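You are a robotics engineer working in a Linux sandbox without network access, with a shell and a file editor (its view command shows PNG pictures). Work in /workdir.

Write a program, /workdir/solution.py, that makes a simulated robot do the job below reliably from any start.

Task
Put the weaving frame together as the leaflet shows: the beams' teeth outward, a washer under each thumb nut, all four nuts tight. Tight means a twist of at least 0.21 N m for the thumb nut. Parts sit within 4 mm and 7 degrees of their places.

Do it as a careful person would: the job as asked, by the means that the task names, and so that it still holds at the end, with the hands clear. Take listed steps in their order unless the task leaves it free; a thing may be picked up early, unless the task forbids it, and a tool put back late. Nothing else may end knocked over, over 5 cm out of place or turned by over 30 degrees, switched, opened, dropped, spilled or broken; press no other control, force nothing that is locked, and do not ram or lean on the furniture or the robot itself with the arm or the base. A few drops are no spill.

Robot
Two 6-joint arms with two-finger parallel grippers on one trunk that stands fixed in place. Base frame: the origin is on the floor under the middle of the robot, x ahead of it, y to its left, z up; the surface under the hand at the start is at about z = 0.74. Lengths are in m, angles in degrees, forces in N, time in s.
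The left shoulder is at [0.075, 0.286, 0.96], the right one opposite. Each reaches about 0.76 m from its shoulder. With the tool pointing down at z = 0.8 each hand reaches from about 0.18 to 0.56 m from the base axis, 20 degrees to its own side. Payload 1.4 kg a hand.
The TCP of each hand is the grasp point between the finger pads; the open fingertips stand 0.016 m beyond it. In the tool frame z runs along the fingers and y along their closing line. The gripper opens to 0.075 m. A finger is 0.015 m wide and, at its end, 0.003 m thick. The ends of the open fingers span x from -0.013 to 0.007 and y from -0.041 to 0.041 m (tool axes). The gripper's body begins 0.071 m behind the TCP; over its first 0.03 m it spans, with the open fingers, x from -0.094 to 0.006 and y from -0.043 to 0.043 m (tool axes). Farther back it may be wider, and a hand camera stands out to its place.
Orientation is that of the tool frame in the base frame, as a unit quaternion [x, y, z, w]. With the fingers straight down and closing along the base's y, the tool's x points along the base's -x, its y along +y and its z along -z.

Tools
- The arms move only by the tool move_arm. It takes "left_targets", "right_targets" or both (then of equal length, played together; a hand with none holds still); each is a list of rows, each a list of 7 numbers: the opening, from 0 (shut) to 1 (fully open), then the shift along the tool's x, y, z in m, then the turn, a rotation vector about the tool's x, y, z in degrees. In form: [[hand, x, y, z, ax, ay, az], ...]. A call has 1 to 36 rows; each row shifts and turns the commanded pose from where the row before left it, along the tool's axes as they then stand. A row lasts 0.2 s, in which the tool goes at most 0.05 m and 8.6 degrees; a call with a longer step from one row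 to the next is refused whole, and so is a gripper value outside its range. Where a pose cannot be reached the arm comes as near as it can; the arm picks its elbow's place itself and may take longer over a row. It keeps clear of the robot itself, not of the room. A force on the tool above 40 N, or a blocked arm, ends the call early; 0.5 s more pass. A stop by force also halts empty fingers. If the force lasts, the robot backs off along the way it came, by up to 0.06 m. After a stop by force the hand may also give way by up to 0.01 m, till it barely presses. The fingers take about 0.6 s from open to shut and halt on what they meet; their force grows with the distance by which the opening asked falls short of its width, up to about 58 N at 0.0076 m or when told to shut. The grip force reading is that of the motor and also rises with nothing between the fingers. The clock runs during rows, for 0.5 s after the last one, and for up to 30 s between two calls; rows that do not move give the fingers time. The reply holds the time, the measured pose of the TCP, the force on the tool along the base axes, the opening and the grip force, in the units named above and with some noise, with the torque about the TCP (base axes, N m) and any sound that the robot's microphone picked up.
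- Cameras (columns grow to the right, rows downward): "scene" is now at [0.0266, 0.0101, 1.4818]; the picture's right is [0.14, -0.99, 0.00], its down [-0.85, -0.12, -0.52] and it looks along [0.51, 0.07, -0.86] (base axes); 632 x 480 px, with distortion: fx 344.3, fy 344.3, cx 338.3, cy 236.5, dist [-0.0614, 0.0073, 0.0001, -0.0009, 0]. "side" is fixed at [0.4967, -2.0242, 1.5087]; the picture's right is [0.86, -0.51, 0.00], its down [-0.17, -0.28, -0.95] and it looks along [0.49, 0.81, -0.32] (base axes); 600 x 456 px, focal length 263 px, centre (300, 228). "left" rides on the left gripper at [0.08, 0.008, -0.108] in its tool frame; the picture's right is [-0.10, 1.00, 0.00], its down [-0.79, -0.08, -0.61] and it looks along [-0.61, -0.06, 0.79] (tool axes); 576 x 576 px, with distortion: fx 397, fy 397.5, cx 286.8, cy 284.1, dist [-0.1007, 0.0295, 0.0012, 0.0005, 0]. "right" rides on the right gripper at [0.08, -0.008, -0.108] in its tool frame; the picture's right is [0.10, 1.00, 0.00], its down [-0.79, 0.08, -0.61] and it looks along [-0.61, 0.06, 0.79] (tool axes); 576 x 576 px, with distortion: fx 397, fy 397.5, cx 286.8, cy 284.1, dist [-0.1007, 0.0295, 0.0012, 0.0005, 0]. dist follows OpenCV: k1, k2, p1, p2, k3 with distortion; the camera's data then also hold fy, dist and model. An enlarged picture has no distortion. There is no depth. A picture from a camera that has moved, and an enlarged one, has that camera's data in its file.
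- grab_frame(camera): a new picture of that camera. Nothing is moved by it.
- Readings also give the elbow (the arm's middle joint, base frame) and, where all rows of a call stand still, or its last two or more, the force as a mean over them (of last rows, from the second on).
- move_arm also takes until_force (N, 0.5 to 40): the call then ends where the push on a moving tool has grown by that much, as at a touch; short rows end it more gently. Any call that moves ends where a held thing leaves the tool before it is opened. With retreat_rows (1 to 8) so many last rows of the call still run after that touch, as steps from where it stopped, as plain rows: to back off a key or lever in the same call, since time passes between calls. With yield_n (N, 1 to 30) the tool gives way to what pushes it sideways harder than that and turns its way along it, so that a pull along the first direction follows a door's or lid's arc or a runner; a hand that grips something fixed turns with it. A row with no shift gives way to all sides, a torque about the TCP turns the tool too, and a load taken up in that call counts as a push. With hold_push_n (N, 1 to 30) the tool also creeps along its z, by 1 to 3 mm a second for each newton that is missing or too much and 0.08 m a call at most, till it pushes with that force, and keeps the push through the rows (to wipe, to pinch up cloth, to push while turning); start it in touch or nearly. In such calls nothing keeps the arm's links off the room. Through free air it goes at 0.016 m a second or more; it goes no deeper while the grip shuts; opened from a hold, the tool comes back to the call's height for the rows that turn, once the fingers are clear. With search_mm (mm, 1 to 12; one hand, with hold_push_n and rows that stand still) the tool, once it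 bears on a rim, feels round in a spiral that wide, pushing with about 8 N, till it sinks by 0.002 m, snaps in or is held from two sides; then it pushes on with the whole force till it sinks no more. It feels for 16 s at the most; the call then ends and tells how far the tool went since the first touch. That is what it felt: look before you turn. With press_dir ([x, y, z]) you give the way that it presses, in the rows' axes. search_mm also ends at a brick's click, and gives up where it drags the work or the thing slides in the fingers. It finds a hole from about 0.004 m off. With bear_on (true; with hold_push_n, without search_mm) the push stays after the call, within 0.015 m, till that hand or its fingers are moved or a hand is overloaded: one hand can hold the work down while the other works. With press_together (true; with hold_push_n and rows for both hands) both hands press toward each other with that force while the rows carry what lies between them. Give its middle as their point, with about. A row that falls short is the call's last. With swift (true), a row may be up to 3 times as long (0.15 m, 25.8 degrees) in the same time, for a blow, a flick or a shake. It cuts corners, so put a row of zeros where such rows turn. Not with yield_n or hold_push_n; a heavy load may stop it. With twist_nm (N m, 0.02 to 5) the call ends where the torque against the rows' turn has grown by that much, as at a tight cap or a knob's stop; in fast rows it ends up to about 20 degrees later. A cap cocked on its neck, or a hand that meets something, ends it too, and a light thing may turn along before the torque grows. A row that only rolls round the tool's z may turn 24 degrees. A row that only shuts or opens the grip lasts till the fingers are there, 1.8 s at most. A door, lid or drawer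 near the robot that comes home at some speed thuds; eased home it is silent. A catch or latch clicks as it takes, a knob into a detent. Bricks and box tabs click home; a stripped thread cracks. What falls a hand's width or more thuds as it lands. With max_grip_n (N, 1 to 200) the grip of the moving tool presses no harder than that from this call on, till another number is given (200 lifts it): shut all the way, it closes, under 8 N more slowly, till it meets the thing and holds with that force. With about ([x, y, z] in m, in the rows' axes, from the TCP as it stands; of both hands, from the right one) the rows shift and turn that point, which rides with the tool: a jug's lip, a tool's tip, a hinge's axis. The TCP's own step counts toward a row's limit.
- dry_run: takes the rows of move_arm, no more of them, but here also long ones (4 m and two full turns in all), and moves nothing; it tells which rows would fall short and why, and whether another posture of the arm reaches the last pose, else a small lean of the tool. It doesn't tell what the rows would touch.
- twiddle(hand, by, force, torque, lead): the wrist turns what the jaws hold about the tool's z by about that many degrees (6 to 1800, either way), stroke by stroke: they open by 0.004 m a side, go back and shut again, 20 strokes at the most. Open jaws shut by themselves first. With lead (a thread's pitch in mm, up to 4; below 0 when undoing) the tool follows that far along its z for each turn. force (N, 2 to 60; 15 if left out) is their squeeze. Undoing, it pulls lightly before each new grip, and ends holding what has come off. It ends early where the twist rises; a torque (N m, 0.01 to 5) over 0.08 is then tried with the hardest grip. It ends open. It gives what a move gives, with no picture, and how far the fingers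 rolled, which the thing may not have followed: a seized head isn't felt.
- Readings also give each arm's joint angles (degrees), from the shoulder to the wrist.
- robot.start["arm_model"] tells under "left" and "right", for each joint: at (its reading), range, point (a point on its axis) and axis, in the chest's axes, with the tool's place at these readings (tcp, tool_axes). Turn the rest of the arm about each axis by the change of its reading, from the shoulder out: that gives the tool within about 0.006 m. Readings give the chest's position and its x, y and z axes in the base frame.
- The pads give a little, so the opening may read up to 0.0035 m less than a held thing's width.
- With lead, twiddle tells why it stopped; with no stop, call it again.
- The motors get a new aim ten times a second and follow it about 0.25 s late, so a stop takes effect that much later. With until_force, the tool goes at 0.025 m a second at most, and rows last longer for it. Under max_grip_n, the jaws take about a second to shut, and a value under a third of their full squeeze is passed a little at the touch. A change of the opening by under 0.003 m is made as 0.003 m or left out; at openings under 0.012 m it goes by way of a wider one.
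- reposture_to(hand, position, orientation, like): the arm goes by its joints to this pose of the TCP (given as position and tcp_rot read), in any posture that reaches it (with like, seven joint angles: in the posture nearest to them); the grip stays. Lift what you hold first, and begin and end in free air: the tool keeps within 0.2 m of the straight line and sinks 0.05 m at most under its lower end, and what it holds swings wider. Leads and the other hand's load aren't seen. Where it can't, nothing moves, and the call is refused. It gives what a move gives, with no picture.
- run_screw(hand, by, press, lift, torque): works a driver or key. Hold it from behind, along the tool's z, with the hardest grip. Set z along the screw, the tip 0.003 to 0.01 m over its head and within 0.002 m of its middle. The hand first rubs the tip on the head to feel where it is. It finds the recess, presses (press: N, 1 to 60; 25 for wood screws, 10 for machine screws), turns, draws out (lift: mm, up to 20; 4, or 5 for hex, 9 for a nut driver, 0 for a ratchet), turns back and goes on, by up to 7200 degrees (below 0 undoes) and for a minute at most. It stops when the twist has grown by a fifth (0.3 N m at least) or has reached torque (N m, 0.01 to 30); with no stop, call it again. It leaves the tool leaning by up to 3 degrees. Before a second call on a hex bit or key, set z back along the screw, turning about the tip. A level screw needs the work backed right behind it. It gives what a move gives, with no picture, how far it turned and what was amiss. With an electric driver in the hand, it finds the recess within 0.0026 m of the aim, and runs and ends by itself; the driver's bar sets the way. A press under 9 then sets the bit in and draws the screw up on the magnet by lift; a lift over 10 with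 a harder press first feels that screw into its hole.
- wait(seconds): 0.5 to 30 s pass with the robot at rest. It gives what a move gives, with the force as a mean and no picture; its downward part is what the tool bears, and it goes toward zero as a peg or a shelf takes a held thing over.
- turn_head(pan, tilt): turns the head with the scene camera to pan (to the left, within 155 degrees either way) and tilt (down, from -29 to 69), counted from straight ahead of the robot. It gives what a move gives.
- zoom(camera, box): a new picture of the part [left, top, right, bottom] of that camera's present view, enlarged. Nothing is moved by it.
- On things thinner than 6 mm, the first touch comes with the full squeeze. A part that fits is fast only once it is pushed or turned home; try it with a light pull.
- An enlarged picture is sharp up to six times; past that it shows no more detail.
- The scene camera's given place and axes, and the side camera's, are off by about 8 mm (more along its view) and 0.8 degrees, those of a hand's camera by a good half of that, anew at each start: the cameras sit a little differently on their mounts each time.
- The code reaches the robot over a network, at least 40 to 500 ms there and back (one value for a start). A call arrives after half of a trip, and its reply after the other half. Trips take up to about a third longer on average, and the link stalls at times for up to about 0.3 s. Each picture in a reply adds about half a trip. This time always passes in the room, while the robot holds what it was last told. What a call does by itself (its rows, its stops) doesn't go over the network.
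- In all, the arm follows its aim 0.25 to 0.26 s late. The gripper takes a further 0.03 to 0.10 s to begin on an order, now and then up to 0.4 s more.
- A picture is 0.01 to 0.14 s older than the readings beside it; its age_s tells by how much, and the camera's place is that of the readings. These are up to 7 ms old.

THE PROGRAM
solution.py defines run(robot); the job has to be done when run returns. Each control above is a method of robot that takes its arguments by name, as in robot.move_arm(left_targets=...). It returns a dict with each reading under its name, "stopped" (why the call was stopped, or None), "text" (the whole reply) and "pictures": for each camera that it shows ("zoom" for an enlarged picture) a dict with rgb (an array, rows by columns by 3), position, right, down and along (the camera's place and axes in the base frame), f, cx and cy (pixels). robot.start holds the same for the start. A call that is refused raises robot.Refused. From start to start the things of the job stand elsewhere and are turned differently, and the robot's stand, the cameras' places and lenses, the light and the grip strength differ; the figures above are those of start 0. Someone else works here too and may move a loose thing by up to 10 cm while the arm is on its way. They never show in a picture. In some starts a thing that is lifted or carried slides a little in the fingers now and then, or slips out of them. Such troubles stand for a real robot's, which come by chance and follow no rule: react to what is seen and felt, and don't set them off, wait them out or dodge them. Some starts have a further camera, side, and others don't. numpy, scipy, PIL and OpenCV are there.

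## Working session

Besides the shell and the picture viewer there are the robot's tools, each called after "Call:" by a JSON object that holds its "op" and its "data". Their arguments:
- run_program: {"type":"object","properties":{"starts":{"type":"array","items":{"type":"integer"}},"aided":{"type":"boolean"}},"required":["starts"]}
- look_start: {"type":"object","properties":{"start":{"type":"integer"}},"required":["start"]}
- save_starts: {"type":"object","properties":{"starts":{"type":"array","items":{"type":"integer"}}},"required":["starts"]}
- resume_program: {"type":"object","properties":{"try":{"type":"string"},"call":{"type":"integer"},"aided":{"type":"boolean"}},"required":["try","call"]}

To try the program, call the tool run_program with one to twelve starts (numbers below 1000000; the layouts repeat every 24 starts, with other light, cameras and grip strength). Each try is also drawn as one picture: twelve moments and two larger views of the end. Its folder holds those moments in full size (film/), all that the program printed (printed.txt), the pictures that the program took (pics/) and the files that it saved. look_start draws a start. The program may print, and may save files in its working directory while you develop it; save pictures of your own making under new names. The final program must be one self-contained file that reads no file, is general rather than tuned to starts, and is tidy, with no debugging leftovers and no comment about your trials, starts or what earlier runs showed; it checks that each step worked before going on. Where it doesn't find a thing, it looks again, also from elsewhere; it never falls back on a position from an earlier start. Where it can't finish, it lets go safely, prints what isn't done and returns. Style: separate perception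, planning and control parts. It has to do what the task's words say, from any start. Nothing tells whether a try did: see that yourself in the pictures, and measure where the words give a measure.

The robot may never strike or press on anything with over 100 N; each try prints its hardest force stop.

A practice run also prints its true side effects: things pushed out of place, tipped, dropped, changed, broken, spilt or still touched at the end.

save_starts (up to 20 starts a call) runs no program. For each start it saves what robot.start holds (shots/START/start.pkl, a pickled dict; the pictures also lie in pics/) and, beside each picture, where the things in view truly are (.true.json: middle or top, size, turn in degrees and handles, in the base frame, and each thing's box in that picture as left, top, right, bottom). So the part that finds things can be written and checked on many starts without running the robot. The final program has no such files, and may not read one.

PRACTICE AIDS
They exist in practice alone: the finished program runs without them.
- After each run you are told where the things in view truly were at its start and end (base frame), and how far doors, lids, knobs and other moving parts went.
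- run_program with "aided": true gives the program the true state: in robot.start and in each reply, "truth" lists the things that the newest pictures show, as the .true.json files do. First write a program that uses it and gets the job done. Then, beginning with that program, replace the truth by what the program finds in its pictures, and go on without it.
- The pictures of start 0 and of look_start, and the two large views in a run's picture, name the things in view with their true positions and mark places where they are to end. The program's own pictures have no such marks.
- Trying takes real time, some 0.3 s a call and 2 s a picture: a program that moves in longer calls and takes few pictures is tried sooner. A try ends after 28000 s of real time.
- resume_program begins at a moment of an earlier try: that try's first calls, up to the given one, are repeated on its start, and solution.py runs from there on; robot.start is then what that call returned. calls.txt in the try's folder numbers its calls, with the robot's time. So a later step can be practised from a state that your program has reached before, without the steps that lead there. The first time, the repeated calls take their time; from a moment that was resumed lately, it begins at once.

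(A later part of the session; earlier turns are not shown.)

```bash
cd /workdir && cat src/60_control.py src/65_handling.py
```

```text
# ======================================================================================
# Control: the arms
# ======================================================================================
FULL_OPENING = 0.075


class Arm:
    """One arm. Its poses are true ones; the calibration turns them into what the robot is told."""

    def __init__(self, robot, side):
        self.robot, self.side, start = robot, side, robot.start
        self.linkage = Linkage(start["arm_model"][side], np.array(start["chest position"], float))
        self.calibration = Calibration(self.linkage)
        self.grip = FULL_OPENING   # the opening that is asked for
        self.load = self.view = self.partner = None
        self.misses = []           # poses at which something has gone wrong
        self.note(start)
        self.aim = self.reading    # the reading that the present command gives on average
        self.lens = Picture(start["pictures"][side])
        self.mount = inverse(self.reading) @ self.lens.read_pose

    def note(self, reply):
        position, quaternion = reply[f"{self.side}_position"], reply[f"{self.side}_tcp_rot"]
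        self.reading = frame(position, Rotation.from_quat(quaternion).as_matrix())
        self.opening, self.stopped = reply[f"{self.side}_opening"], reply["stopped"]
        self.twist = reply[f"{self.side}_wrist_torque"][2]
        self.calibration.follow(self.reading)
        self.bend = np.zeros(6)   # by which a touch is seen to hold the tool off its calibrated pose

    @property
    def pose(self):
        return nudged(self.calibration.estimate()[0], self.bend)

    @property
    def shape(self):
        return gripper_shape(round(self.opening / MM * 2) / 2)

    def rows(self, poses, step, degrees):
        """Moves the aim on through true poses; returns the rows for that, none longer than the step and turn."""
        rows = []
        for reading in self.calibration.readings_for(poses):
            distance, angle = gap(self.aim, reading)
            count = int(max(distance / step, angle / degrees)) + 1
            for a, b in itertools.pairwise(between(self.aim, reading, i / count) for i in range(count + 1)):
                change = inverse(a) @ b
                turning = np.degrees(rot_vector(change[:3, :3]))
                rows.append([self.grip / FULL_OPENING, *change[:3, 3].tolist(), *turning.tolist()])
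            self.aim = reading
        return rows

    def grip_row(self, opening):
        self.grip = min(opening, FULL_OPENING)
        return [self.grip / FULL_OPENING, 0, 0, 0, 0, 0, 0]

    def play(self, rows, trust, **options):
        """The joints come to rest a little off at random, so only a share of a miss is trusted to recur."""
        for first in range(0, len(rows), 36):
            reply = self.robot.move_arm(**{f"{self.side}_targets": rows[first:first + 36]}, **options)
            self.note(reply)
            if self.stopped:   # which sets the commands of both arms to where they are
                self.partner.note(reply)
                self.aim, self.partner.aim = self.reading, self.partner.reading
                return
        self.aim = between(self.aim, self.reading, trust)

    def follow(self, poses, step=0.03, degrees=7.5, trust=0.55, **options):
        self.play(self.rows(poses, step, degrees), trust, **options)

    def glide(self, goal, within=None, step=0.012, **options):
        """Moves straight to a pose; with `within`, it then corrects itself until the readings are that near."""
        self.follow([goal], step, **options)
        for _ in range(0 if within is None or self.stopped else 6):
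            distance, angle = gap(self.pose, goal)
            if distance < within and angle < 0.6:
                break
            self.follow([goal], trust=0.35)

    def press(self, goal, step=0.002, **options):
        """Moves toward a pose that a touch may keep it from."""
        self.follow([goal], step, trust=0, **options)

    def travel(self, goal, terrain):
        poses = path(self, goal, terrain)
        if poses is None:
            raise Setback(f"the {self.side} hand has no free way")
        self.follow(poses, trust=0.8)
        if self.stopped or gap(self.pose, goal)[0] > 0.015:
            raise Setback(f"the {self.side} hand did not get there ({self.stopped})")

    def set_grip(self, opening, force=None):
        if force is None:
            self.play([self.grip_row(opening)], 0)
        else:
            self.play([self.grip_row(opening)] * 2, 0, max_grip_n=force)
# ======================================================================================
# Control: taking, setting down and seating parts
# ======================================================================================
class Hands:
    """Carries out moves, checking each stage by eye."""
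    GRIP = 45       # N
    SINK = 2 * MM   # by which the fingertips feel for what a washer lies on, so as to get its whole edge

    def __init__(self, scene, arms, eyes):
        self.scene, self.arms, self.eyes = scene, arms, eyes

    def park(self, arm):
        """Swings an arm out to its side, clear of the other arm and of the scene camera's view."""
        side = 1 if arm.side == "left" else -1
        goal = frame((0.12, 0.51 * side, 1.0), turn(EZ, 60 * side)[:3, :3] @ DOWN)
        if gap(arm.pose, goal)[0] > 0.04:
            arm.travel(goal, self.scene.terrain())

    def bring(self, arm, goal):
        """Takes one arm to a pose, with the other one out of its way."""
        self.park(arm.partner)
        arm.travel(goal, self.scene.terrain())

    def calibrate(self, arm):
        """Finds where an arm's camera sits and how the arm errs, from a few views of the board."""
        side = 1 if arm.side == "left" else -1
        views = ((-70, 200, 130, 0, 0), (-60, 110, 110, 25, -30), (-20, 250, 115, 15, 35), (-90, 170, 100, -10, -50),
                 (-30, 160, 105, 30, 0))   # x, y, z (mm, board frame), lean and yaw (degrees)
        arm.calibration = Calibration(arm.linkage)
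        arm.calibration.follow(arm.reading)
        arm.grip = FULL_OPENING
        for attempt in range(3):
            shots = []
            for x, y, z, lean, yaw in views:
                spot = apply(self.scene.board.pose, np.array([x - 15 * attempt, y * side, z]) * MM)
                bearing = heading(spot - arm.linkage.swivel)
                lean += 25 * (np.linalg.norm((spot - arm.linkage.swivel)[:2]) > 0.42 and lean < 15)
                axes = turn(EZ, bearing) @ turn(EY, -lean) @ turn(EZ, yaw * side - bearing / 2)
                self.bring(arm, frame(spot, axes[:3, :3] @ DOWN))
                shots.append((arm.reading, Picture(self.eyes.picture(arm.side))))
            mount = finger_mount([picture for _, picture in shots], arm.mount)
            if mount is not None:
                arm.mount = mount
                for reading, picture in shots:
                    arm.calibration.follow(reading)
                    self.eyes.go_over(arm, picture)
                return
        raise Setback(f"the {arm.side} hand's fingertips do not show")

    def carry(self, move):
        if isinstance(move, Slide):
            self.slide(move)
        elif self.take(move):
            if move.place is None:
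                self.set_down(move.arm, [move.stopover], move.width)
            else:
                self.seat(move.arm, move.place, move.width)

    def come_over(self, arm, part, local, rise):
        """Brings a hand over a part and looks; returns whether that lies as it was planned for."""
        planned = part.pose
        self.bring(arm, shifted(planned @ local, rise))
        mark = self.eyes.look(arm, part)
        if mark < (LIKELY if part.level else SURE):
            if not self.eyes.find_again(arm, part) and mark < STILL_THERE:
                raise Setback(f"a {part.kind.name} is not where it was")
            part.local = part.kind.nearest(part.pose, planned, flats=part.kind is NUT)
        distance, angle = gap(planned @ local, part.pose @ local)
        return distance < 5 * MM and angle < 6 and not self.scene.seat(part)

    def slide(self, move):
        arm, part = move.arm, move.part
        arm.grip = Slide.OPENING
        if not self.come_over(arm, part, move.hook, EZ * 0.035):
            return
        behind = part.pose @ move.hook
        arm.glide(shifted(behind, EZ * 0.012), 1.5 * MM)
        arm.glide(behind, step=0.004)
        arm.press(shifted(behind, move.shift + unit(move.shift) * 4 * MM), 0.005, until_force=18)
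        part.put(shifted(part.pose, (arm.pose - behind)[:3, 3] * [1, 1, 0]))
        arm.follow([shifted(arm.pose, EZ * rise - unit(move.shift) * 4 * MM) for rise in (3 * MM, 0.04)], 0.008)
        self.eyes.look(arm)
        if not self.eyes.find_again(arm, part):
            raise Setback(f"the {part.kind.name} has not come along")

    def take(self, move):
        """Takes up a part; returns False if it turns out to lie so that the move has to be planned anew."""
        arm, part = move.arm, move.part
        planned = part.pose @ move.grasp
        out = way_out(planned)
        top = apply(part.pose, part.kind.shape.corners)[:, 2].max()
        rise = max(top - apply(planned, hand_points(round(move.width / MM))[0])[:, 2].min(), 0) + 4 * MM
        arm.grip = min(move.width + 2 * SPARE, FULL_OPENING)
        if not self.come_over(arm, part, move.grasp, out * (rise + 0.025)):
            return False
        arm.glide(shifted(part.pose @ move.grasp, out * rise), 2 * MM)
        if self.eyes.look(arm, part) < STILL_THERE:
            raise Setback(f"the {part.kind.name} has gone from under the hand")
        sink = self.SINK * (part.kind is WASHER)
        for _ in range(4):
            arm.glide(shifted(part.pose @ move.grasp, EZ * sink), 0.9 * MM + sink / 4, 0.006)
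            if sink:
                arm.press(shifted(part.pose @ move.grasp, -EZ * sink))
            self.eyes.look(arm, part, pressing=sink > 0)
            if gap(arm.pose, shifted(part.pose @ move.grasp, -EZ * sink * 0.7))[0] < 1.8 * MM:
                break
        before = inverse(arm.pose) @ part.pose
        arm.set_grip(0, self.GRIP)
        if not -4.5 * MM < arm.opening - move.width < 2.5 * MM:
            raise Setback(f"the fingers did not close on the {part.kind.name} as they should")
        squared = turned_about(before, np.zeros(3), aligning((before @ move.grasp)[:3, 1], EY))
        part.carrier, part.local = arm, shifted(squared, -EY * (squared @ move.grasp)[1, 3])
        part.spread, part.place, arm.load = spread_of(0.5 if part.level else 1.5, 1.5 if part.level else 4), None, part
        arm.glide(shifted(arm.pose, out * (part.kind.entries[0] + 8 * MM)), step=0.008)
        self.check_load(arm, glance=True)
        return True

    def check_load(self, arm, pressing=False, glance=False):
        """Looks at the part in a hand and at what is under it.

        A washer hardly shows against a shadow, or tipped on its stud: there the fingers' opening has to vouch for it.
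        """
        part = arm.load
        least = 0 if part.kind is WASHER and (pressing or glance) else STILL_THERE
        if arm.opening < 0.6 * part.kind.widths.min() or self.eyes.look(arm, part, pressing) < least:
            raise Setback(f"the {part.kind.name} is not in the fingers as it was")

    def hover(self, arm, goals, width, height):
        """Brings a held part over the best of some goals, anew if it has slid; returns the pose that it is to take."""
        part = arm.load
        for _ in range(3):
            planned, goal = part.local, Planner(self.scene, self.arms, part).setting_down(arm, goals, width)
            if goal is None:
                break
            self.bring(arm, shifted(goal, EZ * height) @ inverse(planned))
            self.check_load(arm)
            distance, angle = gap(planned, part.local)
            if distance < 5 * MM and angle < 10:
                return goal
        raise Setback(f"the {part.kind.name} cannot be set down as it is held")

    def touching_down(self, arm, goal):
        """The tool pose that brings a held part to a goal, or as near above it as the fingertips allow."""
        tool = goal @ inverse(arm.load.local)
        room = self.scene.terrain().clearance(apply(tool, hand_points(round(arm.opening / MM))[0]))
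        return shifted(tool, EZ * np.clip(-room, 0, arm.load.kind.drop))

    def set_down(self, arm, stopovers, width):
        part = arm.load
        goal = self.hover(arm, stopovers, width, 0.02)
        arm.glide(shifted(self.touching_down(arm, goal), EZ * 4 * MM))
        self.check_load(arm)
        arm.press(shifted(self.touching_down(arm, goal), -EZ * 0.5 * MM))
        self.let_go(arm, width)
        part.put(goal)
        part.level, part.spread = True, lying_spread(1.5, 3)
        self.withdraw(arm, part)

    def let_go(self, arm, width):
        arm.load.set_loose()
        arm.load = None
        arm.set_grip(width + 2 * SPARE)

    def withdraw(self, arm, part):
        """Lifts the open fingers off a part; returns the part's mark as it is seen then."""
        top = apply(part.pose, part.kind.shape.corners)[:, 2].max()
        rise = max(top - apply(arm.pose, hand_points(round(arm.opening / MM))[0])[:, 2].min(), 0) + 0.012
        arm.glide(shifted(arm.pose, way_out(arm.pose) * rise), step=0.01)
        return self.eyes.look(arm, part)

    def enter(self, arm, local, entry):
        """Lowers a held part past the height at which it can catch on something; `local` is its place on the base.

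        If it stops on the rim, it is led round in widening circles under light pressure until it drops in.
        """
        base, part = self.scene.base, arm.load

        def tool_at(height, aside=0.0):
            return shifted(base.pose @ local, EZ * height + aside) @ inverse(part.local)

        for _ in range(3):
            for _ in range(4):
                arm.glide(tool_at(entry + 3 * MM), step=0.006)
                self.check_load(arm)
                sideways, _, angle = offset_from(part.kind, part.pose, base.pose @ local)
                if sideways < 0.9 * MM and angle < 1.5:
                    break
            aim = np.zeros(3)
            for radius in (0, 3 * MM, 4.5 * MM, 6 * MM):
                circle = [tool_at(entry - 4 * MM, aim + turn(EZ, bearing)[:3, 0] * radius) for bearing in range(0, 480, 40)]
                arm.follow(circle * (radius > 0) + [tool_at(entry - 5.5 * MM, aim)], max(radius * 0.7, MM), trust=0)
                self.check_load(arm, pressing=True)
                if offset_from(part.kind, part.pose, base.pose @ local)[1].max() < entry - 2.8 * MM:
                    return
                aim = np.clip(aim - 0.7 * (part.pose - base.pose @ local)[:3, 3] * [1, 1, 0], -4 * MM, 4 * MM)
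        raise Setback(f"the {part.kind.name} does not go on")

    def seat(self, arm, place, width):
        """Lowers a held part onto its studs or into its socket."""
        scene, part = self.scene, arm.load
        kind = part.kind
        local = inverse(scene.base.pose) @ self.hover(arm, [scene.place_pose(kind, place)], width, kind.entries[0] + 0.02)
        for entry in kind.entries:
            self.enter(arm, local, entry)
        local = shifted(local, EZ * kind.thread)
        arm.press(self.touching_down(arm, scene.base.pose @ local), 0.003)
        self.check_load(arm, pressing=True)
        self.let_go(arm, width)
        part.put(scene.base.pose @ local)
        part.level, part.spread = False, spread_of(1.2, math.degrees(1.2 * MM / kind.shape.radius))
        if self.withdraw(arm, part) < STILL_THERE or not scene.seat(part):
            raise Setback(f"the {kind.name} does not sit in its place")

    def put_away(self, arm):
        """Sets a hand's load down on a free spot, without counting on how it sits in the fingers."""
        part = arm.load
        arm.glide(shifted(arm.pose, EZ * 0.04), step=0.006)
        planner = Planner(self.scene, self.arms, part)
        spots = planner.stopovers(part.middle[:2])[0]
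        goal = planner.setting_down(arm, spots, arm.opening) if spots else None
        if goal is not None:
            with contextlib.suppress(Setback):
                self.bring(arm, shifted(goal, EZ * 0.025) @ inverse(part.local))
        lowest = np.r_[Terrain.underside(part.kind.shape, part.pose), apply(arm.pose, hand_points(0)[0])]
        arm.press(shifted(arm.pose, -EZ * (planner.terrain.clearance(lowest) - MM)), 0.003)

    def clear(self):
        """Empties both hands, lifts them off whatever they touch, and parks them."""
        for arm in self.arms:
            if arm.load is not None:
                if arm.opening > 0.6 * arm.load.kind.widths.min():
                    self.put_away(arm)
                self.let_go(arm, arm.opening)
            elif 3 * MM < arm.opening > arm.grip:
                arm.set_grip(arm.opening + 2 * SPARE)
            if arm.pose[2, 3] < BOARD_TOP + 0.08:
                arm.glide(shifted(arm.pose, way_out(arm.pose) * 0.045), step=0.008)
        for arm in sorted(self.arms, key=lambda arm: -arm.linkage.angles(arm.pose)[0] * np.sign(arm.linkage.swivel[1])):
            self.park(arm)

    def search(self):
        """Looks over the bench with the hands' cameras, until no part is missing."""
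        scene = self.scene
        for y, x in itertools.product((-380, -230, -80, 80, 230, 380, -500, 500), (70, -70)):
            if not any(scene.missing(kind) for kind in STEPS):
                return
            spot = apply(scene.board.pose, np.array([x, y, 0]) * MM)
            arm = min(self.arms, key=lambda arm: np.linalg.norm(spot - arm.linkage.swivel))
            out = (spot - arm.linkage.swivel) * [1, 1, 0]
            axes = turn(EZ, heading(out)) @ turn(EY, -np.interp(np.linalg.norm(out), (0.35, 0.65), (-10, 25)))
            spot = arm.linkage.swivel * [1, 1, 0] + unit(out) * min(np.linalg.norm(out) - 0.06, 0.5) + EZ * (BOARD_TOP + 0.13)
            with contextlib.suppress(Setback):
                self.bring(arm, frame(spot, axes[:3, :3] @ DOWN))
                self.eyes.look(arm)
                self.eyes.find_parts(self.eyes.finder(arm))
```

```bash
cd /workdir && cat src/67_screwing.py src/70_job.py src/00_head.py
```

```text
# ======================================================================================
# Control: screwing the nuts down
# ======================================================================================
class Screwing:
    """Runs one nut down its stud and tightens it, with the other hand holding the base."""
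    TWIST = 0.36       # N m, on top of what is read while the nut runs freely
    STIFFNESS = 0.025  # N m per degree, once it is seated
    PITCH = 1 * MM
    MOST_TURNS = 14
    LEANING = 8 * MM   # how far the holding hand aims below the base's top
    OPEN, SHUT = NUT.widths[0] + 9 * MM, NUT.widths[0] - 5 * MM

    def __init__(self, hands, nut):
        self.hands, self.scene, self.eyes, self.nut = hands, hands.scene, hands.eyes, nut
        self.plan = Turning(self.scene, hands.arms, nut)
        if not np.isfinite(self.plan.cost):
            raise Setback("a nut cannot be reached for turning")
        self.arm, self.helper = self.plan.arm, self.plan.arm.partner
        self.height = nut.local[2, 3] - NUT.places[nut.place][2, 3]
        self.turned = 0.0

    def run(self):
        self.hold_base()
        self.approach()
        self.run_down()
        self.tighten()
        self.arm.glide(self.tool_at(self.angle(), 0.012))
        self.measure()
        self.arm.glide(shifted(self.arm.pose, EZ * 0.02))
        self.helper.glide(shifted(self.helper.pose, EZ * 0.04))
        if self.height > 1.5 * MM:
            raise Setback("a nut has stuck above its washer")
        self.nut.tight = True

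    def tool_at(self, angle, lift=0.0):
        """The turning hand's pose at an angle of its stroke."""
        stud = self.scene.place_pose(NUT, self.nut.place)
        return shifted(stud @ turn(EZ, -angle) @ self.plan.grasp, EZ * (self.height + lift))

    def arc(self, start, end, degrees, lift=0.0):
        """The rows for a part of the stroke."""
        angles = np.linspace(start, end, int(abs(end - start) / degrees) + 2)[1:]
        return self.arm.rows([self.tool_at(angle, lift) for angle in angles], 0.03, degrees * 1.05)

    def angle(self):
        """How far along its stroke the turning hand is."""
        middle = self.plan.span / 2
        return middle + wrapped(heading(self.tool_at(middle)[:3, 1]) - heading(self.arm.pose[:3, 1]))

    def holding_pose(self, height):
        return shifted(self.scene.base.pose @ self.plan.hold, EZ * height)

    def hold_base(self):
        self.helper.grip = 0.0
        self.hands.bring(self.helper, self.holding_pose(0.035))
        self.eyes.look(self.helper, self.scene.base)
        self.helper.glide(self.holding_pose(5 * MM), 2 * MM)
        self.helper.press(self.holding_pose(-self.LEANING), 0.003)

    def approach(self):
        self.arm.grip = self.OPEN
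        self.arm.travel(self.tool_at(0, 0.03), self.scene.terrain())
        if not self.measure():
            self.nut.set_loose()
            raise Setback("the nut does not show on its stud")
        self.arm.glide(self.tool_at(0, 0.012), 2 * MM)
        self.arm.glide(self.tool_at(0), 1.5 * MM, 0.006)
        self.measure()

    def measure(self):
        """Looks how high the nut stands on its stud; returns whether it shows."""
        nut = self.nut
        nut.spread = spread_of((0.3, 0.3, 1), (0.5, 0.5, 6))
        if self.eyes.look(self.arm, nut) < STILL_THERE:
            return False
        seen = inverse(NUT.places[nut.place]) @ nut.local
        sight = apply(inverse(nut.pose), (self.arm.pose @ self.arm.mount)[:3, 3]) @ seen[:3, :3].T
        self.height = seen[2, 3] - sight[2] * (seen[:2, 3] @ sight[:2]) / (sight[:2] @ sight[:2])
        nut.local = NUT.places[nut.place] @ at(z=self.height / MM, yaw=heading(seen[:3, 0]))
        return True

    def count(self, degrees):
        """Takes note of a turn of the nut, after which its flats lie along the fingers."""
        self.turned += max(degrees, 30)
        if self.turned > self.MOST_TURNS * 360:
            raise Setback("a nut does not come tight")
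        self.height = max(self.height - degrees / 360 * self.PITCH, 0)
        flats = heading(self.plan.grasp[:3, 1]) - heading(NUT.grasps[0][:3, 1]) - self.angle()
        self.nut.local = NUT.places[self.nut.place] @ at(z=self.height / MM, yaw=flats)

    def go_back(self):
        """Brings the open fingers to the start of a stroke."""
        arm = self.arm
        if arm.stopped:
            self.helper.press(self.holding_pose(-self.LEANING), 0.004)
        if arm.grip < self.OPEN or self.angle() > 5:
            arm.play([arm.grip_row(self.OPEN)] + self.arc(self.angle(), 0, 24.1), 0.55, swift=True)
        if gap(arm.pose, self.tool_at(0))[0] > 2 * MM:
            arm.glide(self.tool_at(0), 2 * MM)

    def run_down(self):
        """Quick strokes, until the nut is about half a turn from its seat."""
        arm, span = self.arm, self.plan.span
        while (strokes := int(min((self.height / self.PITCH - 0.3) * 360, 600) // span)) > 0:
            self.go_back()
            rows = []
            for _ in range(strokes):
                rows += [arm.grip_row(self.SHUT)] + self.arc(0, span, 24.1, -0.7 * MM)
                rows += [arm.grip_row(self.OPEN)] + self.arc(span, 0, 24.1)
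            arm.play(rows, 0.55, swift=True, twist_nm=self.TWIST)
            if arm.stopped:
                arm.grip = self.SHUT
                return
            self.count(strokes * span)
            self.measure()

    def tighten(self):
        """Turns the nut on in steps and feels the twist after each, until that is high enough."""
        arm, span, twists = self.arm, self.plan.span, []
        missing, nearly = self.TWIST, 0
        while missing > 0 and nearly < 5:   # a weak grip slips over the nut's corners just short of the full twist
            self.go_back()
            arm.set_grip(0, 200)
            if not -4.5 * MM < arm.opening - NUT.widths[0] < 2.5 * MM:
                raise Setback("the fingers did not close on the nut")
            angle = 0.0
            while angle < span and missing > 0 and not arm.stopped:
                ahead = min(angle + np.clip(missing / self.STIFFNESS, 3, 15), span)
                arm.play(self.arc(angle, ahead, 8.1, -0.7 * MM), 0)
                twists.append(arm.twist)
                missing = self.TWIST + np.clip(np.median(twists[:7]), 0.03, 0.2) - arm.twist
                angle, nearly = ahead, nearly + (missing < 0.08)
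            self.count(angle)
        arm.set_grip(self.OPEN)
# ======================================================================================
# The job
# ======================================================================================
class Job:
    """Works through the leaflet's steps; after a setback it starts again from what it then sees."""
    MOST_SETBACKS = 16
    MOST_STALLS = 6    # setbacks in a row with nothing done between them
    MOST_MOVES = 12    # for one place

    def __init__(self, robot):
        self.robot, self.scene = robot, Scene()
        self.arms = [Arm(robot, side) for side in ("left", "right")]
        self.arms[0].partner, self.arms[1].partner = self.arms[::-1]
        self.eyes = Eyes(robot, self.scene)
        self.hands = Hands(self.scene, self.arms, self.eyes)
        self.calibrated = False

    def to_do(self):
        """What is left, in the leaflet's order: a kind for each vacant place, and each nut that is not tight."""
        left = []
        for kind in STEPS:
            left += [kind] * len(self.scene.vacant(kind))
            left += [nut for nut in self.scene.seated(NUT) if kind is NUT and not nut.tight]
        return left

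    def look_over(self):
        """Takes the hands out of the way and finds everything afresh."""
        self.hands.clear()
        if self.scene.board is None:
            self.eyes.find_board()
            self.calibrated = False
        self.eyes.survey()
        for arm in () if self.calibrated else self.arms:
            self.hands.calibrate(arm)
        self.calibrated = True

    def fill(self, kind):
        """Fills one of a kind's places."""
        scene, arms, vacant = self.scene, self.arms, self.scene.vacant(kind)
        if not scene.loose(kind):
            self.hands.search()
        for _ in range(self.MOST_MOVES):
            if scene.vacant(kind) != vacant:
                return
            move = (kind is BEAM and making_room(scene, arms) or next_move(scene, arms, kind)
                    or fetching(scene, arms, scene.loose(kind) + scene.loose()))
            if move is None:
                raise Setback(f"no {kind.name} can be taken to its place")
            self.hands.carry(move)
        raise Setback(f"no {kind.name} gets to its place")

    def work(self):
        """Goes on until a look over the finished frame shows nothing left to do."""
        stalls = 0
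        for _ in range(self.MOST_SETBACKS):
            try:
                self.look_over()
                if not self.to_do():
                    return
                while self.to_do():
                    step = self.to_do()[0]
                    if isinstance(step, Kind):
                        self.fill(step)
                    else:
                        Screwing(self.hands, step).run()
                    stalls = 0
            except (Setback, self.robot.Refused, ValueError, IndexError, cv2.error) as setback:
                print(f"Looking again: {setback}.")
                for arm in self.arms:
                    arm.misses.append(arm.pose)
                stalls += 1
                self.calibrated &= stalls != 3
                if stalls == self.MOST_STALLS:
                    return

    def report(self):
        left = [f"a {step.name} is not in its place" if isinstance(step, Kind) else "a nut is not tight"
                for step in self.to_do()]
        print("Not done: " + "; ".join(left) + "." if left else "The weaving frame is put together.")


def run(robot):
    job = Job(robot)
    try:
        job.work()
    finally:
        with contextlib.suppress(Setback, robot.Refused):
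            job.hands.clear()
        job.report()
"""Puts the weaving frame together: beams, washers, thumb nuts, heddle blocks, heddle bar, comb."""
import contextlib
import functools
import itertools
import math

import cv2
import numpy as np
from scipy.ndimage import minimum_filter
from scipy.spatial import ConvexHull
from scipy.spatial.transform import Rotation
```

```bash
cd /workdir && cat src/34_tracking.py
```

```text
# ======================================================================================
# Perception: keeping the scene and the hands up to date
# ======================================================================================
class Setback(Exception):
    """A step has not worked out; the scene has to be looked over again."""


def obstacles(picture, camera, scene):
    """A height map of what stands beside and behind the board: wherever the bench's own colour is hidden."""
    terrain = Terrain()
    cells = np.stack(np.mgrid[0:Terrain.SIZE[0]:2, 0:Terrain.SIZE[1]:2], -1) * Terrain.CELL + Terrain.CORNER
    points = np.insert(cells, 2, BENCH_TOP, axis=2)
    local = apply(inverse(scene.board.pose), points)
    beyond = (np.abs(local[..., :2]) - BOARD_HALF).max(-1)
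    logs = np.log(picture.shows(camera, points) + 3)
    tint = logs[..., [0, 2]] - logs[..., 1:2]
    bench = np.median(tint[(beyond > 0.01) & (beyond < 0.03)], 0)
    hidden_bench = (np.linalg.norm(tint - bench, axis=2) > 0.17) & (beyond > 0.012) & (local[..., 0] > -0.12)
    for part in scene.parts:
        outline = picture.meets(camera, picture.project(apply(inverse(camera) @ part.pose, part.kind.shape.corners)), BENCH_TOP)
        hull = cv2.convexHull(((outline[:, 1::-1] - Terrain.CORNER[::-1]) / Terrain.CELL / 2).astype(np.int32))
        hidden_bench &= cv2.fillConvexPoly(np.ones(beyond.shape, np.uint8), hull, 0) > 0
    taken = cv2.morphologyEx(hidden_bench.astype(np.uint8), cv2.MORPH_OPEN, np.ones((7, 7))) > 0
    behind = (local[..., 0] > BOARD_HALF[0]) & (np.abs(local[..., 1]) < BOARD_HALF[1]) | (local[..., 0] > 0.3)
    inward = cv2.distanceTransform(taken.astype(np.uint8), cv2.DIST_L2, 3) * 2 * Terrain.CELL
    heights = BENCH_TOP + taken * np.where(behind, 0.36, np.clip(0.04 + inward, 0.062, 0.11))
    heights[(cells[..., 0] < 0.12) & (np.abs(cells[..., 1]) < 0.17)] = 1.3   # the robot's own trunk
    terrain.heights[:] = np.kron(heights, np.ones((2, 2)))
    return terrain


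def finger_mount(pictures, mount):
    """The hand camera's pose in the tool frame, corrected by where the open fingertips show in its pictures."""
    lens = pictures[0]
    grey = np.sort([picture.smooth.max(2) for picture in pictures], axis=0)[-2]
    tips = np.array([[5.5, -38.8, 16], [5.5, 38.8, 16]]) * MM
    roots = np.array([[0, -42, -40], [0, 42, -40]]) * MM
    back, rays = inverse(mount), []
    for tip, root in zip(tips, roots):
        expected, neck, inside = lens.project(apply(back, [tip, tip * [1, 1.05, 0], root]))
        ahead = unit(expected - neck)
        across = np.array([ahead[1], -ahead[0]])
        along, aside = np.arange(-70, 50, 0.2), np.arange(-50, 50, 0.2)
        grid = expected + along[:, None, None] * ahead + aside[:, None] * across
        patch = cv2.remap(grey, grid.astype(np.float32), None, cv2.INTER_LINEAR)
        level = (np.percentile(patch, 5) + np.percentile(patch, 80)) / 2
        labels = cv2.connectedComponents((patch < level).astype(np.uint8))[1]
        finger = labels == np.bincount(labels[0], labels[0] > 0).argmax()
        end = np.flatnonzero(finger.any(1)).max()
        section = aside[finger[max(end - 14, 0)]]
        if end > len(along) - 5 or not 5 < np.ptp(section) < 14:
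            return None
        rays.append(unit(lens.rays(expected + along[end] * ahead + section.mean() * across)[0]) @ mount[:3, :3].T)
    planes = [np.eye(3) - np.outer(ray, ray) for ray in rays]
    position = np.linalg.solve(sum(planes), sum(plane @ tip for plane, tip in zip(planes, tips)))
    return frame(position, mount[:3, :3]) if np.linalg.norm(position - mount[:3, 3]) < 0.025 else None


class Eyes:
    """Takes pictures and brings the scene and the arms' calibration up to date with them."""
    TILE = np.array([158, 120])

    def __init__(self, robot, scene):
        self.robot, self.scene = robot, scene

    def picture(self, camera, box=None):
        if box is None:
            return self.robot.grab_frame(camera=camera)["pictures"][camera]
        return self.robot.zoom(camera=camera, box=[int(edge) for edge in box])["pictures"]["zoom"]

    def find_board(self):
        """Turns the head to the board and fixes the board's pose, which all else is measured against."""
        for pan, tilt in ((8, 57), (35, 55), (-25, 55), (8, 40)):
            self.robot.turn_head(pan=pan, tilt=tilt)
            picture = Picture(self.picture("scene"))
            rough = find_board(picture)
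            for pose in () if rough is None else (rough, rough @ turn(EZ, 180)):
                board = Unknown(pose, lying_spread(20, 2), [(BOARD.shape, np.eye(4))])
                viewer = Unknown(picture.read_pose, spread_of(9, 0.8))
                Fit(picture, viewer, np.eye(4), [board], spacing=3).run(rounds(12))
                if board.support > 0.42:
                    self.scene.board = Body(BOARD, board.pose)
                    self.robot.turn_head(pan=heading(board.pose[:3, 3] - viewer.pose[:3, 3]), tilt=57)
                    return
        raise Setback("the board is not in sight")

    def survey(self):
        """Finds the base and all loose parts with the scene camera."""
        scene = self.scene
        whole = Picture(self.picture("scene"))
        board = Unknown(scene.board.pose, None, [(BOARD.shape, np.eye(4))])
        viewer = Unknown(whole.read_pose, spread_of(12, 1))
        Fit(whole, viewer, np.eye(4), [board], spacing=3).run(rounds(20))
        region = level_grid(scene.board.pose @ at(10), 0.23, 0.55, 0.01).reshape(-1, 3)
        pixels = whole.project(apply(inverse(viewer.pose), region))
        low, high = np.maximum(pixels.min(0), 0), np.minimum(pixels.max(0), [whole.width, whole.height])
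        counts = np.ceil((high - low - 8) / (self.TILE - 8)).astype(int)
        corners = itertools.product(*(np.linspace(a, b, n) for a, b, n in zip(low, high - self.TILE, counts)))
        close = mosaic([self.picture("scene", np.r_[corner, corner + self.TILE]) for corner in corners])
        Fit(close, viewer, np.eye(4), [board]).run(rounds(12))
        if board.support < 0.35:
            scene.board = None
            raise Setback("the board does not show where it was")
        set_white(close, viewer.pose, scene.board.pose)
        finder = Finder(close, viewer.pose, scene.board)
        self.find_base(finder)
        for part in scene.seated(BAR) + scene.seated(BLOCK) + scene.seated(COMB):   # nothing holds these down
            finder.take_in([scene.base] + [other for other in scene.seated() if other is not part])
            if finder.judge(part.kind, part.pose, True, 1.5)[0] < LIKELY:
                part.set_loose()
        earlier = scene.loose()
        scene.parts = [part for part in scene.parts if part not in earlier]
        self.find_parts(finder, earlier)
        scene.surroundings = obstacles(whole, viewer.pose, scene)

    def find_base(self, finder):
        scene = self.scene
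        base = scene.base or Body(BASE, scene.board.pose @ BASE.holders[0])
        found = finder.find_frame([(BASE.shape, np.eye(4))] + [(p.kind.shape, p.local) for p in scene.seated()], base.pose)
        if found.presence < 0.5:
            raise Setback("the base is not in sight")
        scene.base, base.local, base.spread = base, found.pose, lying_spread(1, 1.5)

    def find_parts(self, finder, earlier=(), kinds=(BEAM, COMB, BLOCK, BAR, NUT, WASHER)):
        """Adds to the scene the missing parts that a finder can see."""
        scene = self.scene
        for kind in kinds:
            seats = [scene.place_pose(kind, place) @ at(z=kind.thread / MM) for place in scene.vacant(kind)]
            guesses = [(pose, True, 0.15) for pose in seats + [scene.board.pose @ holder for holder in kind.holders]]
            guesses += [(part.pose, part.level, 0.0) for part in earlier if part.kind is kind]
            if scene.missing(kind):
                for part in finder.find(kind, scene.missing(kind), [scene.base] + scene.parts, guesses):
                    scene.parts.append(part)
                    scene.seat(part)

    def screens(self, arm, camera):
        """What hides the bench from a hand's camera: the hands, and what this one holds."""
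        screens = [(arm.shape, inverse(arm.mount), 2.5 * MM)]
        screens.append((arm.partner.shape, inverse(camera) @ arm.partner.pose, 6 * MM))
        if arm.load is not None:
            screens.append((arm.load.kind.shape, inverse(arm.mount) @ arm.load.local, 1.5 * MM))
        return screens

    def look(self, arm, focus=None, pressing=False):
        """Takes a picture with a hand's camera and goes over it; if it does not fit, another one, once the hand rests."""
        with contextlib.suppress(Setback):
            return self.go_over(arm, Picture(self.picture(arm.side)), focus, pressing)
        arm.note(self.robot.wait(seconds=0.5))
        return self.go_over(arm, Picture(self.picture(arm.side)), focus, pressing)

    def go_over(self, arm, picture, focus=None, pressing=False):
        """Updates the hand, its load and the things in its picture; returns the focus's mark.

        A hand that presses on something bends, so the arm's calibration does not learn from it.
        """
        scene = self.scene
        tool, spread = arm.calibration.estimate()
        spread = spread + spread_of(2, 0.5) * pressing
        bodies = [scene.board, scene.base] + scene.loose() + [p for p in scene.seated() if p is focus]
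        bodies = [b for b in bodies if b in (scene.board, scene.base)
                  or picture.may_show(b.kind.shape, inverse(tool @ arm.mount) @ b.pose)]

        def prepared(start, pushed=False):
            things = [Unknown(b.pose, self.leeway(b, b is focus, pushed), [(b.kind.shape, np.eye(4))]) for b in bodies]
            things[1].pieces += [(p.kind.shape, p.local) for p in scene.seated() if p is not focus]
            viewer = Unknown(tool, spread)
            viewer.pose = start
            return Fit(picture, viewer, arm.mount, things, self.screens(arm, start @ arm.mount))

        doubt = 3 * picture.focal[0] / 0.17 * math.sqrt(np.trace(spread[:3, :3]) / 3 + (0.8 * MM) ** 2)
        fit = prepared(tool).run(rounds(doubt + picture.focal[0] / 60))
        if doubt > 25 or fit.viewer.support < 0.33:
            starts = prepared(tool).sweep(min(max(2 * doubt, 40), 130))[:3]
            fits = [prepared(start).run(rounds(14) + rounds(30)) for start in starts]
            fit = max([fit] + fits, key=lambda f: f.viewer.support)
        if fit.things[1].count > 120 and fit.things[1].presence < LIKELY:
            wider = prepared(tool, pushed=True).run(rounds(30))
            if wider.things[1].presence > max(fit.things[1].presence + 0.15, LIKELY):
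                fit = wider
        if fit.viewer.support < 0.25 and fit.viewer.count > 40:
            raise Setback(f"the {arm.side} hand's picture does not match the scene")
        if fit.things[1].count > 120 and fit.things[1].presence < 0.33:
            raise Setback("the base is not where it was")
        if not pressing:
            arm.calibration.learn(fit.viewer.pose, fit.viewer.spread)
        arm.bend = step_between(arm.calibration.estimate()[0], fit.viewer.pose)
        camera = fit.viewer.pose @ arm.mount
        picture.white = arm.lens.white
        covers = [(b.kind.shape, inverse(camera) @ b.pose, 2 * MM) for b in bodies + scene.seated()]
        set_white(picture, camera, scene.board.pose, fit.screens + covers[1:])
        arm.lens.white, arm.view = picture.white, picture
        marks = {}
        for body, thing in zip(bodies[1:], fit.things[1:]):
            marks[body] = thing.presence
            if thing.presence > (STILL_THERE if body is focus else LIKELY):
                body.put(thing.pose, body.carrier)
                body.spread = thing.spread
        if focus in scene.loose(BAR) and marks.get(focus, 0.0) > STILL_THERE:
            focus.put(focus.pose @ bar_slide(picture, inverse(camera) @ focus.pose, fit.screens, range(-15, 16)))
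        if arm.load is not None:
            marks[arm.load] = self.fit_load(arm, picture, camera)
        return marks.get(focus, 0.0)

    @staticmethod
    def leeway(body, in_focus, pushed):
        """The covariance that a body's pose starts a fit with; a bar rolls, and the base may have been pushed."""
        if body.kind is BOARD:
            return None
        shift = 3 if body.kind is BAR and body.level or pushed else 1 if in_focus else 0.2
        turning = math.degrees(shift * MM / body.kind.shape.radius)
        return body.spread + (lying_spread if body.level else spread_of)(shift, turning)

    def fit_load(self, arm, picture, camera):
        """Updates how the load sits in the fingers, where it may have slid; returns its mark."""
        load, scene = arm.load, self.scene
        screens = [(arm.shape, inverse(arm.mount), 0.8 * MM)]
        screens += [(b.kind.shape, inverse(camera) @ b.pose, -0.2 * MM) for b in [scene.board, scene.base] + scene.seated()]
        shape, back = load.kind.shape, inverse(arm.mount)

        def fitted(start, spread):
            part = Unknown(load.local, spread, [(shape, np.eye(4))])
            part.pose = start
            Fit(picture, Unknown(np.eye(4)), arm.mount, [part], screens, 3).run(rounds(7))
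            return part

        pivot = EZ * 0.012
        falling, swinging = np.r_[arm.pose[2, :3] * [1, 0, 1], 0, 0, 0], np.r_[np.cross(EY, load.local[:3, 3] - pivot), EY]
        sliding = np.array([falling * 4 * MM, np.r_[EZ, 0, 0, 0] * 1.5 * MM, swinging * 0.2])
        sliding = sliding.T @ sliding
        part = fitted(load.local, load.spread + sliding * 0.003 + spread_of(0.05, 0.2))
        if part.count < 10:   # it is hidden, so nothing speaks against it
            return LIKELY
        relief, rough = Relief(picture, 2), []
        shifts = np.array(list(itertools.product((-1, 0, 1), range(-16, 17))), np.int32)
        for tilt in np.arange(-6, 7) * 2.2 * MM / shape.radius:
            pose = turned_about(load.local, pivot, EY * tilt)
            trace = Trace(picture, shape, back @ pose, screens + [(shape, back @ pose, -0.1 * MM)], 4)
            if len(trace):
                scores = relief.match([trace], shifts)
                slide = shifts[scores.argmax(), 1] * relief.step / picture.focal[1] * apply(back, pivot)[2]
                rough.append((scores.max(), shifted(pose, arm.mount[:3, 1] * [slide, 0, slide])))
        for pose in [load.local] + [pose for _, pose in sorted(rough, key=lambda item: -item[0])[:3]]:
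            slid = fitted(pose, load.spread + sliding + spread_of(0.4, 1))
            margin = 0.1 + 0.015 * gap(part.pose, slid.pose)[1]
            if slid.presence > max(part.presence + margin, LIKELY):
                part = slid
        if part.presence > STILL_THERE:
            load.local, load.spread = part.pose, part.spread
        return part.presence

    def finder(self, arm):
        """A finder for a hand's last picture."""
        camera = arm.pose @ arm.mount
        return Finder(arm.view, camera, self.scene.board, self.screens(arm, camera))

    def find_again(self, arm, part):
        """Searches a hand's last picture for a loose part that is not as it was thought to be; True if it shows."""
        scene, finder = self.scene, self.finder(arm)
        others = [scene.base] + [p for p in scene.loose() + scene.seated() if p is not part]
        found = finder.find(part.kind, 1, others, [(part.pose, part.level, 0.0)])
        for body in found:
            part.local, part.level, part.spread = body.local, body.level, body.spread
        return bool(found)
```

```bash
cd /workdir && sed -n 1,110p src/10_geometry.py && cat dev/fake.py | head -120
```

```text
# ======================================================================================
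# Geometry
# ======================================================================================
MM = 0.001
EX, EY, EZ = np.eye(3)


def unit(v):
    v = np.asarray(v, float)
    return v / np.maximum(np.linalg.norm(v, axis=-1, keepdims=True), 1e-12)


def rot(vector):
    """Rotation matrix of a rotation vector (radians)."""
    return cv2.Rodrigues(np.asarray(vector, float))[0]


def rot_vector(R):
    return Rotation.from_matrix(R).as_rotvec()


def frame(position=(0, 0, 0), R=None):
    T = np.eye(4)
    T[:3, 3] = position
    if R is not None:
        T[:3, :3] = R
    return T


def turn(axis, degrees):
    return frame(R=rot(unit(axis) * math.radians(degrees)))


def inverse(T):
    return frame(-T[:3, :3].T @ T[:3, 3], T[:3, :3].T)


def apply(T, points):
    return np.asarray(points, float) @ T[:3, :3].T + T[:3, 3]


def shifted(T, shift):
    return frame(T[:3, 3] + shift, T[:3, :3])


def turned_about(T, point, vector):
    """The pose T turned about a point by a rotation vector, both given in T's parent frame."""
    R = rot(vector)
    return frame(point + R @ (T[:3, 3] - point), R @ T[:3, :3])


def nudged(T, step):
    """The pose T after a step: shift, then turn about its own origin, in the parent's axes."""
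    return frame(T[:3, 3] + step[:3], rot(step[3:]) @ T[:3, :3])


def step_between(A, B):
    """The step that takes pose A to pose B."""
    return np.r_[B[:3, 3] - A[:3, 3], rot_vector(B[:3, :3] @ A[:3, :3].T)]


def gap(A, B):
    """Distance (m) and angle (degrees) between two poses."""
    step = step_between(A, B)
    return np.linalg.norm(step[:3]), math.degrees(np.linalg.norm(step[3:]))


def between(A, B, share):
    return nudged(A, step_between(A, B) * share)


def angle_between(u, v):
    return math.degrees(math.acos(np.clip(unit(u) @ unit(v), -1, 1)))


def aligning(u, v):
    """Rotation vector of the shortest turn that takes direction u to direction v."""
    axis = np.cross(unit(u), unit(v))
    return unit(axis) * math.atan2(np.linalg.norm(axis), unit(u) @ unit(v))


def heading(v):
    return math.degrees(math.atan2(v[1], v[0]))


def wrapped(degrees, period=360.0):
    return (degrees + period / 2) % period - period / 2


def skew(v):
    return np.array([[0, -v[2], v[1]], [v[2], 0, -v[0]], [-v[1], v[0], 0]])


def rectangle(x0, x1, y0, y1):
    return np.array([[x0, y0], [x1, y0], [x1, y1], [x0, y1]], float)


def polygon(radius, corners, centre=(0, 0), phase=0.0):
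    a = (np.arange(corners) + phase) * 2 * math.pi / corners
    return np.c_[np.cos(a), np.sin(a)] * radius + centre


class Solid:
    """A convex body, as its corners and the planes (normal, offset) that bound it."""

    def __init__(self, corners):
        self.corners = np.asarray(corners, float)
        planes = ConvexHull(self.corners).equations
        self.planes = planes[np.unique(np.round(planes, 6), axis=0, return_index=True)[1]]
        self.centre = (self.corners.min(0) + self.corners.max(0)) / 2
# a kinematic stand-in for the robot; looks change nothing. For checking plans, paths and program flow offline.
REPLAY=True
import os; os.makedirs('/tmp/fk',exist_ok=True); os.chdir('/tmp/fk')
exec(open('/workdir/dev/t5.py').read().split("if __name__")[0])
class Fake:
    class Refused(Exception): pass
    def __init__(s):
        s.start=pickle.load(open('/workdir/shots/0/start.pkl','rb')); s.T={x:frame(s.start[x+'_position'],Rotation.from_quat(s.start[x+'_tcp_rot']).as_matrix()) for x in('left','right')}
        s.open={'left':.075,'right':.075}; s.width=0; s.t=0; s.n=0; s.left=6*360; s.link={x:Linkage(s.start['arm_model'][x],np.array(s.start['chest position'],float)) for x in s.T}; s.warn=set()
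    def reply(s,stopped=None):
        s.t+=.65; s.n+=1; r={'stopped':stopped,'time_s':s.t,'text':'','pictures':{}}
        for x in s.T: r.update({x+'_position':s.T[x][:3,3],x+'_tcp_rot':Rotation.from_matrix(s.T[x][:3,:3]).as_quat(),x+'_opening':s.open[x],x+'_contact_force':[0,0,0],x+'_wrist_torque':[0,0,min(max(-s.left*.02,.04),.8)]})
        return r
    def move_arm(s,left_targets=None,right_targets=None,swift=False,twist_nm=None,**k):
        x='left' if left_targets else 'right'; rows=left_targets or right_targets; assert 0<len(rows)<=36
        for g,*r in rows:
            assert 0<=g<=1 and np.linalg.norm(r[:3])<=.05*(3 if swift else 1) and np.linalg.norm(r[3:])<=8.6*(3 if swift else 1),r
            s.T[x]=s.T[x]@frame(r[:3],rot(np.radians(r[3:]))); s.t+=.2; s.open[x]=max(g*.075,s.width-.002)
            if s.link[x].margin(s.T[x])[0]<-1: s.warn.add(f'limit@{s.n}')
            if s.width==.029 and g*.075<.027:
                s.left-=np.linalg.norm(r[3:])
                if twist_nm and s.left<-20: return s.reply('twist')
        return s.reply()
    def wait(s,seconds): s.t+=seconds; return s.reply()
def faked(s,sc=None):
    sc=sc or scene_of(s)[0]; r=Fake(); arms=[Arm(r,x) for x in('left','right')]; arms[0].partner,arms[1].partner=arms[::-1]
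    for a in arms: a.calibration.values*=0
    e=Eyes(r,sc); return Hands(sc,arms,e),r
def _look(self,arm,focus=None,pressing=False): self.robot.reply(); return 1.0
Eyes.look=_look
_take=Hands.take
def _take2(self,m): self.eyes.robot.width=m.width; return _take(self,m)
Hands.take=_take2
_si=Screwing.__init__
def _si2(self,h,n): h.eyes.robot.width=.029; h.eyes.robot.left=6*360; _si(self,h,n)
Screwing.__init__=_si2
```

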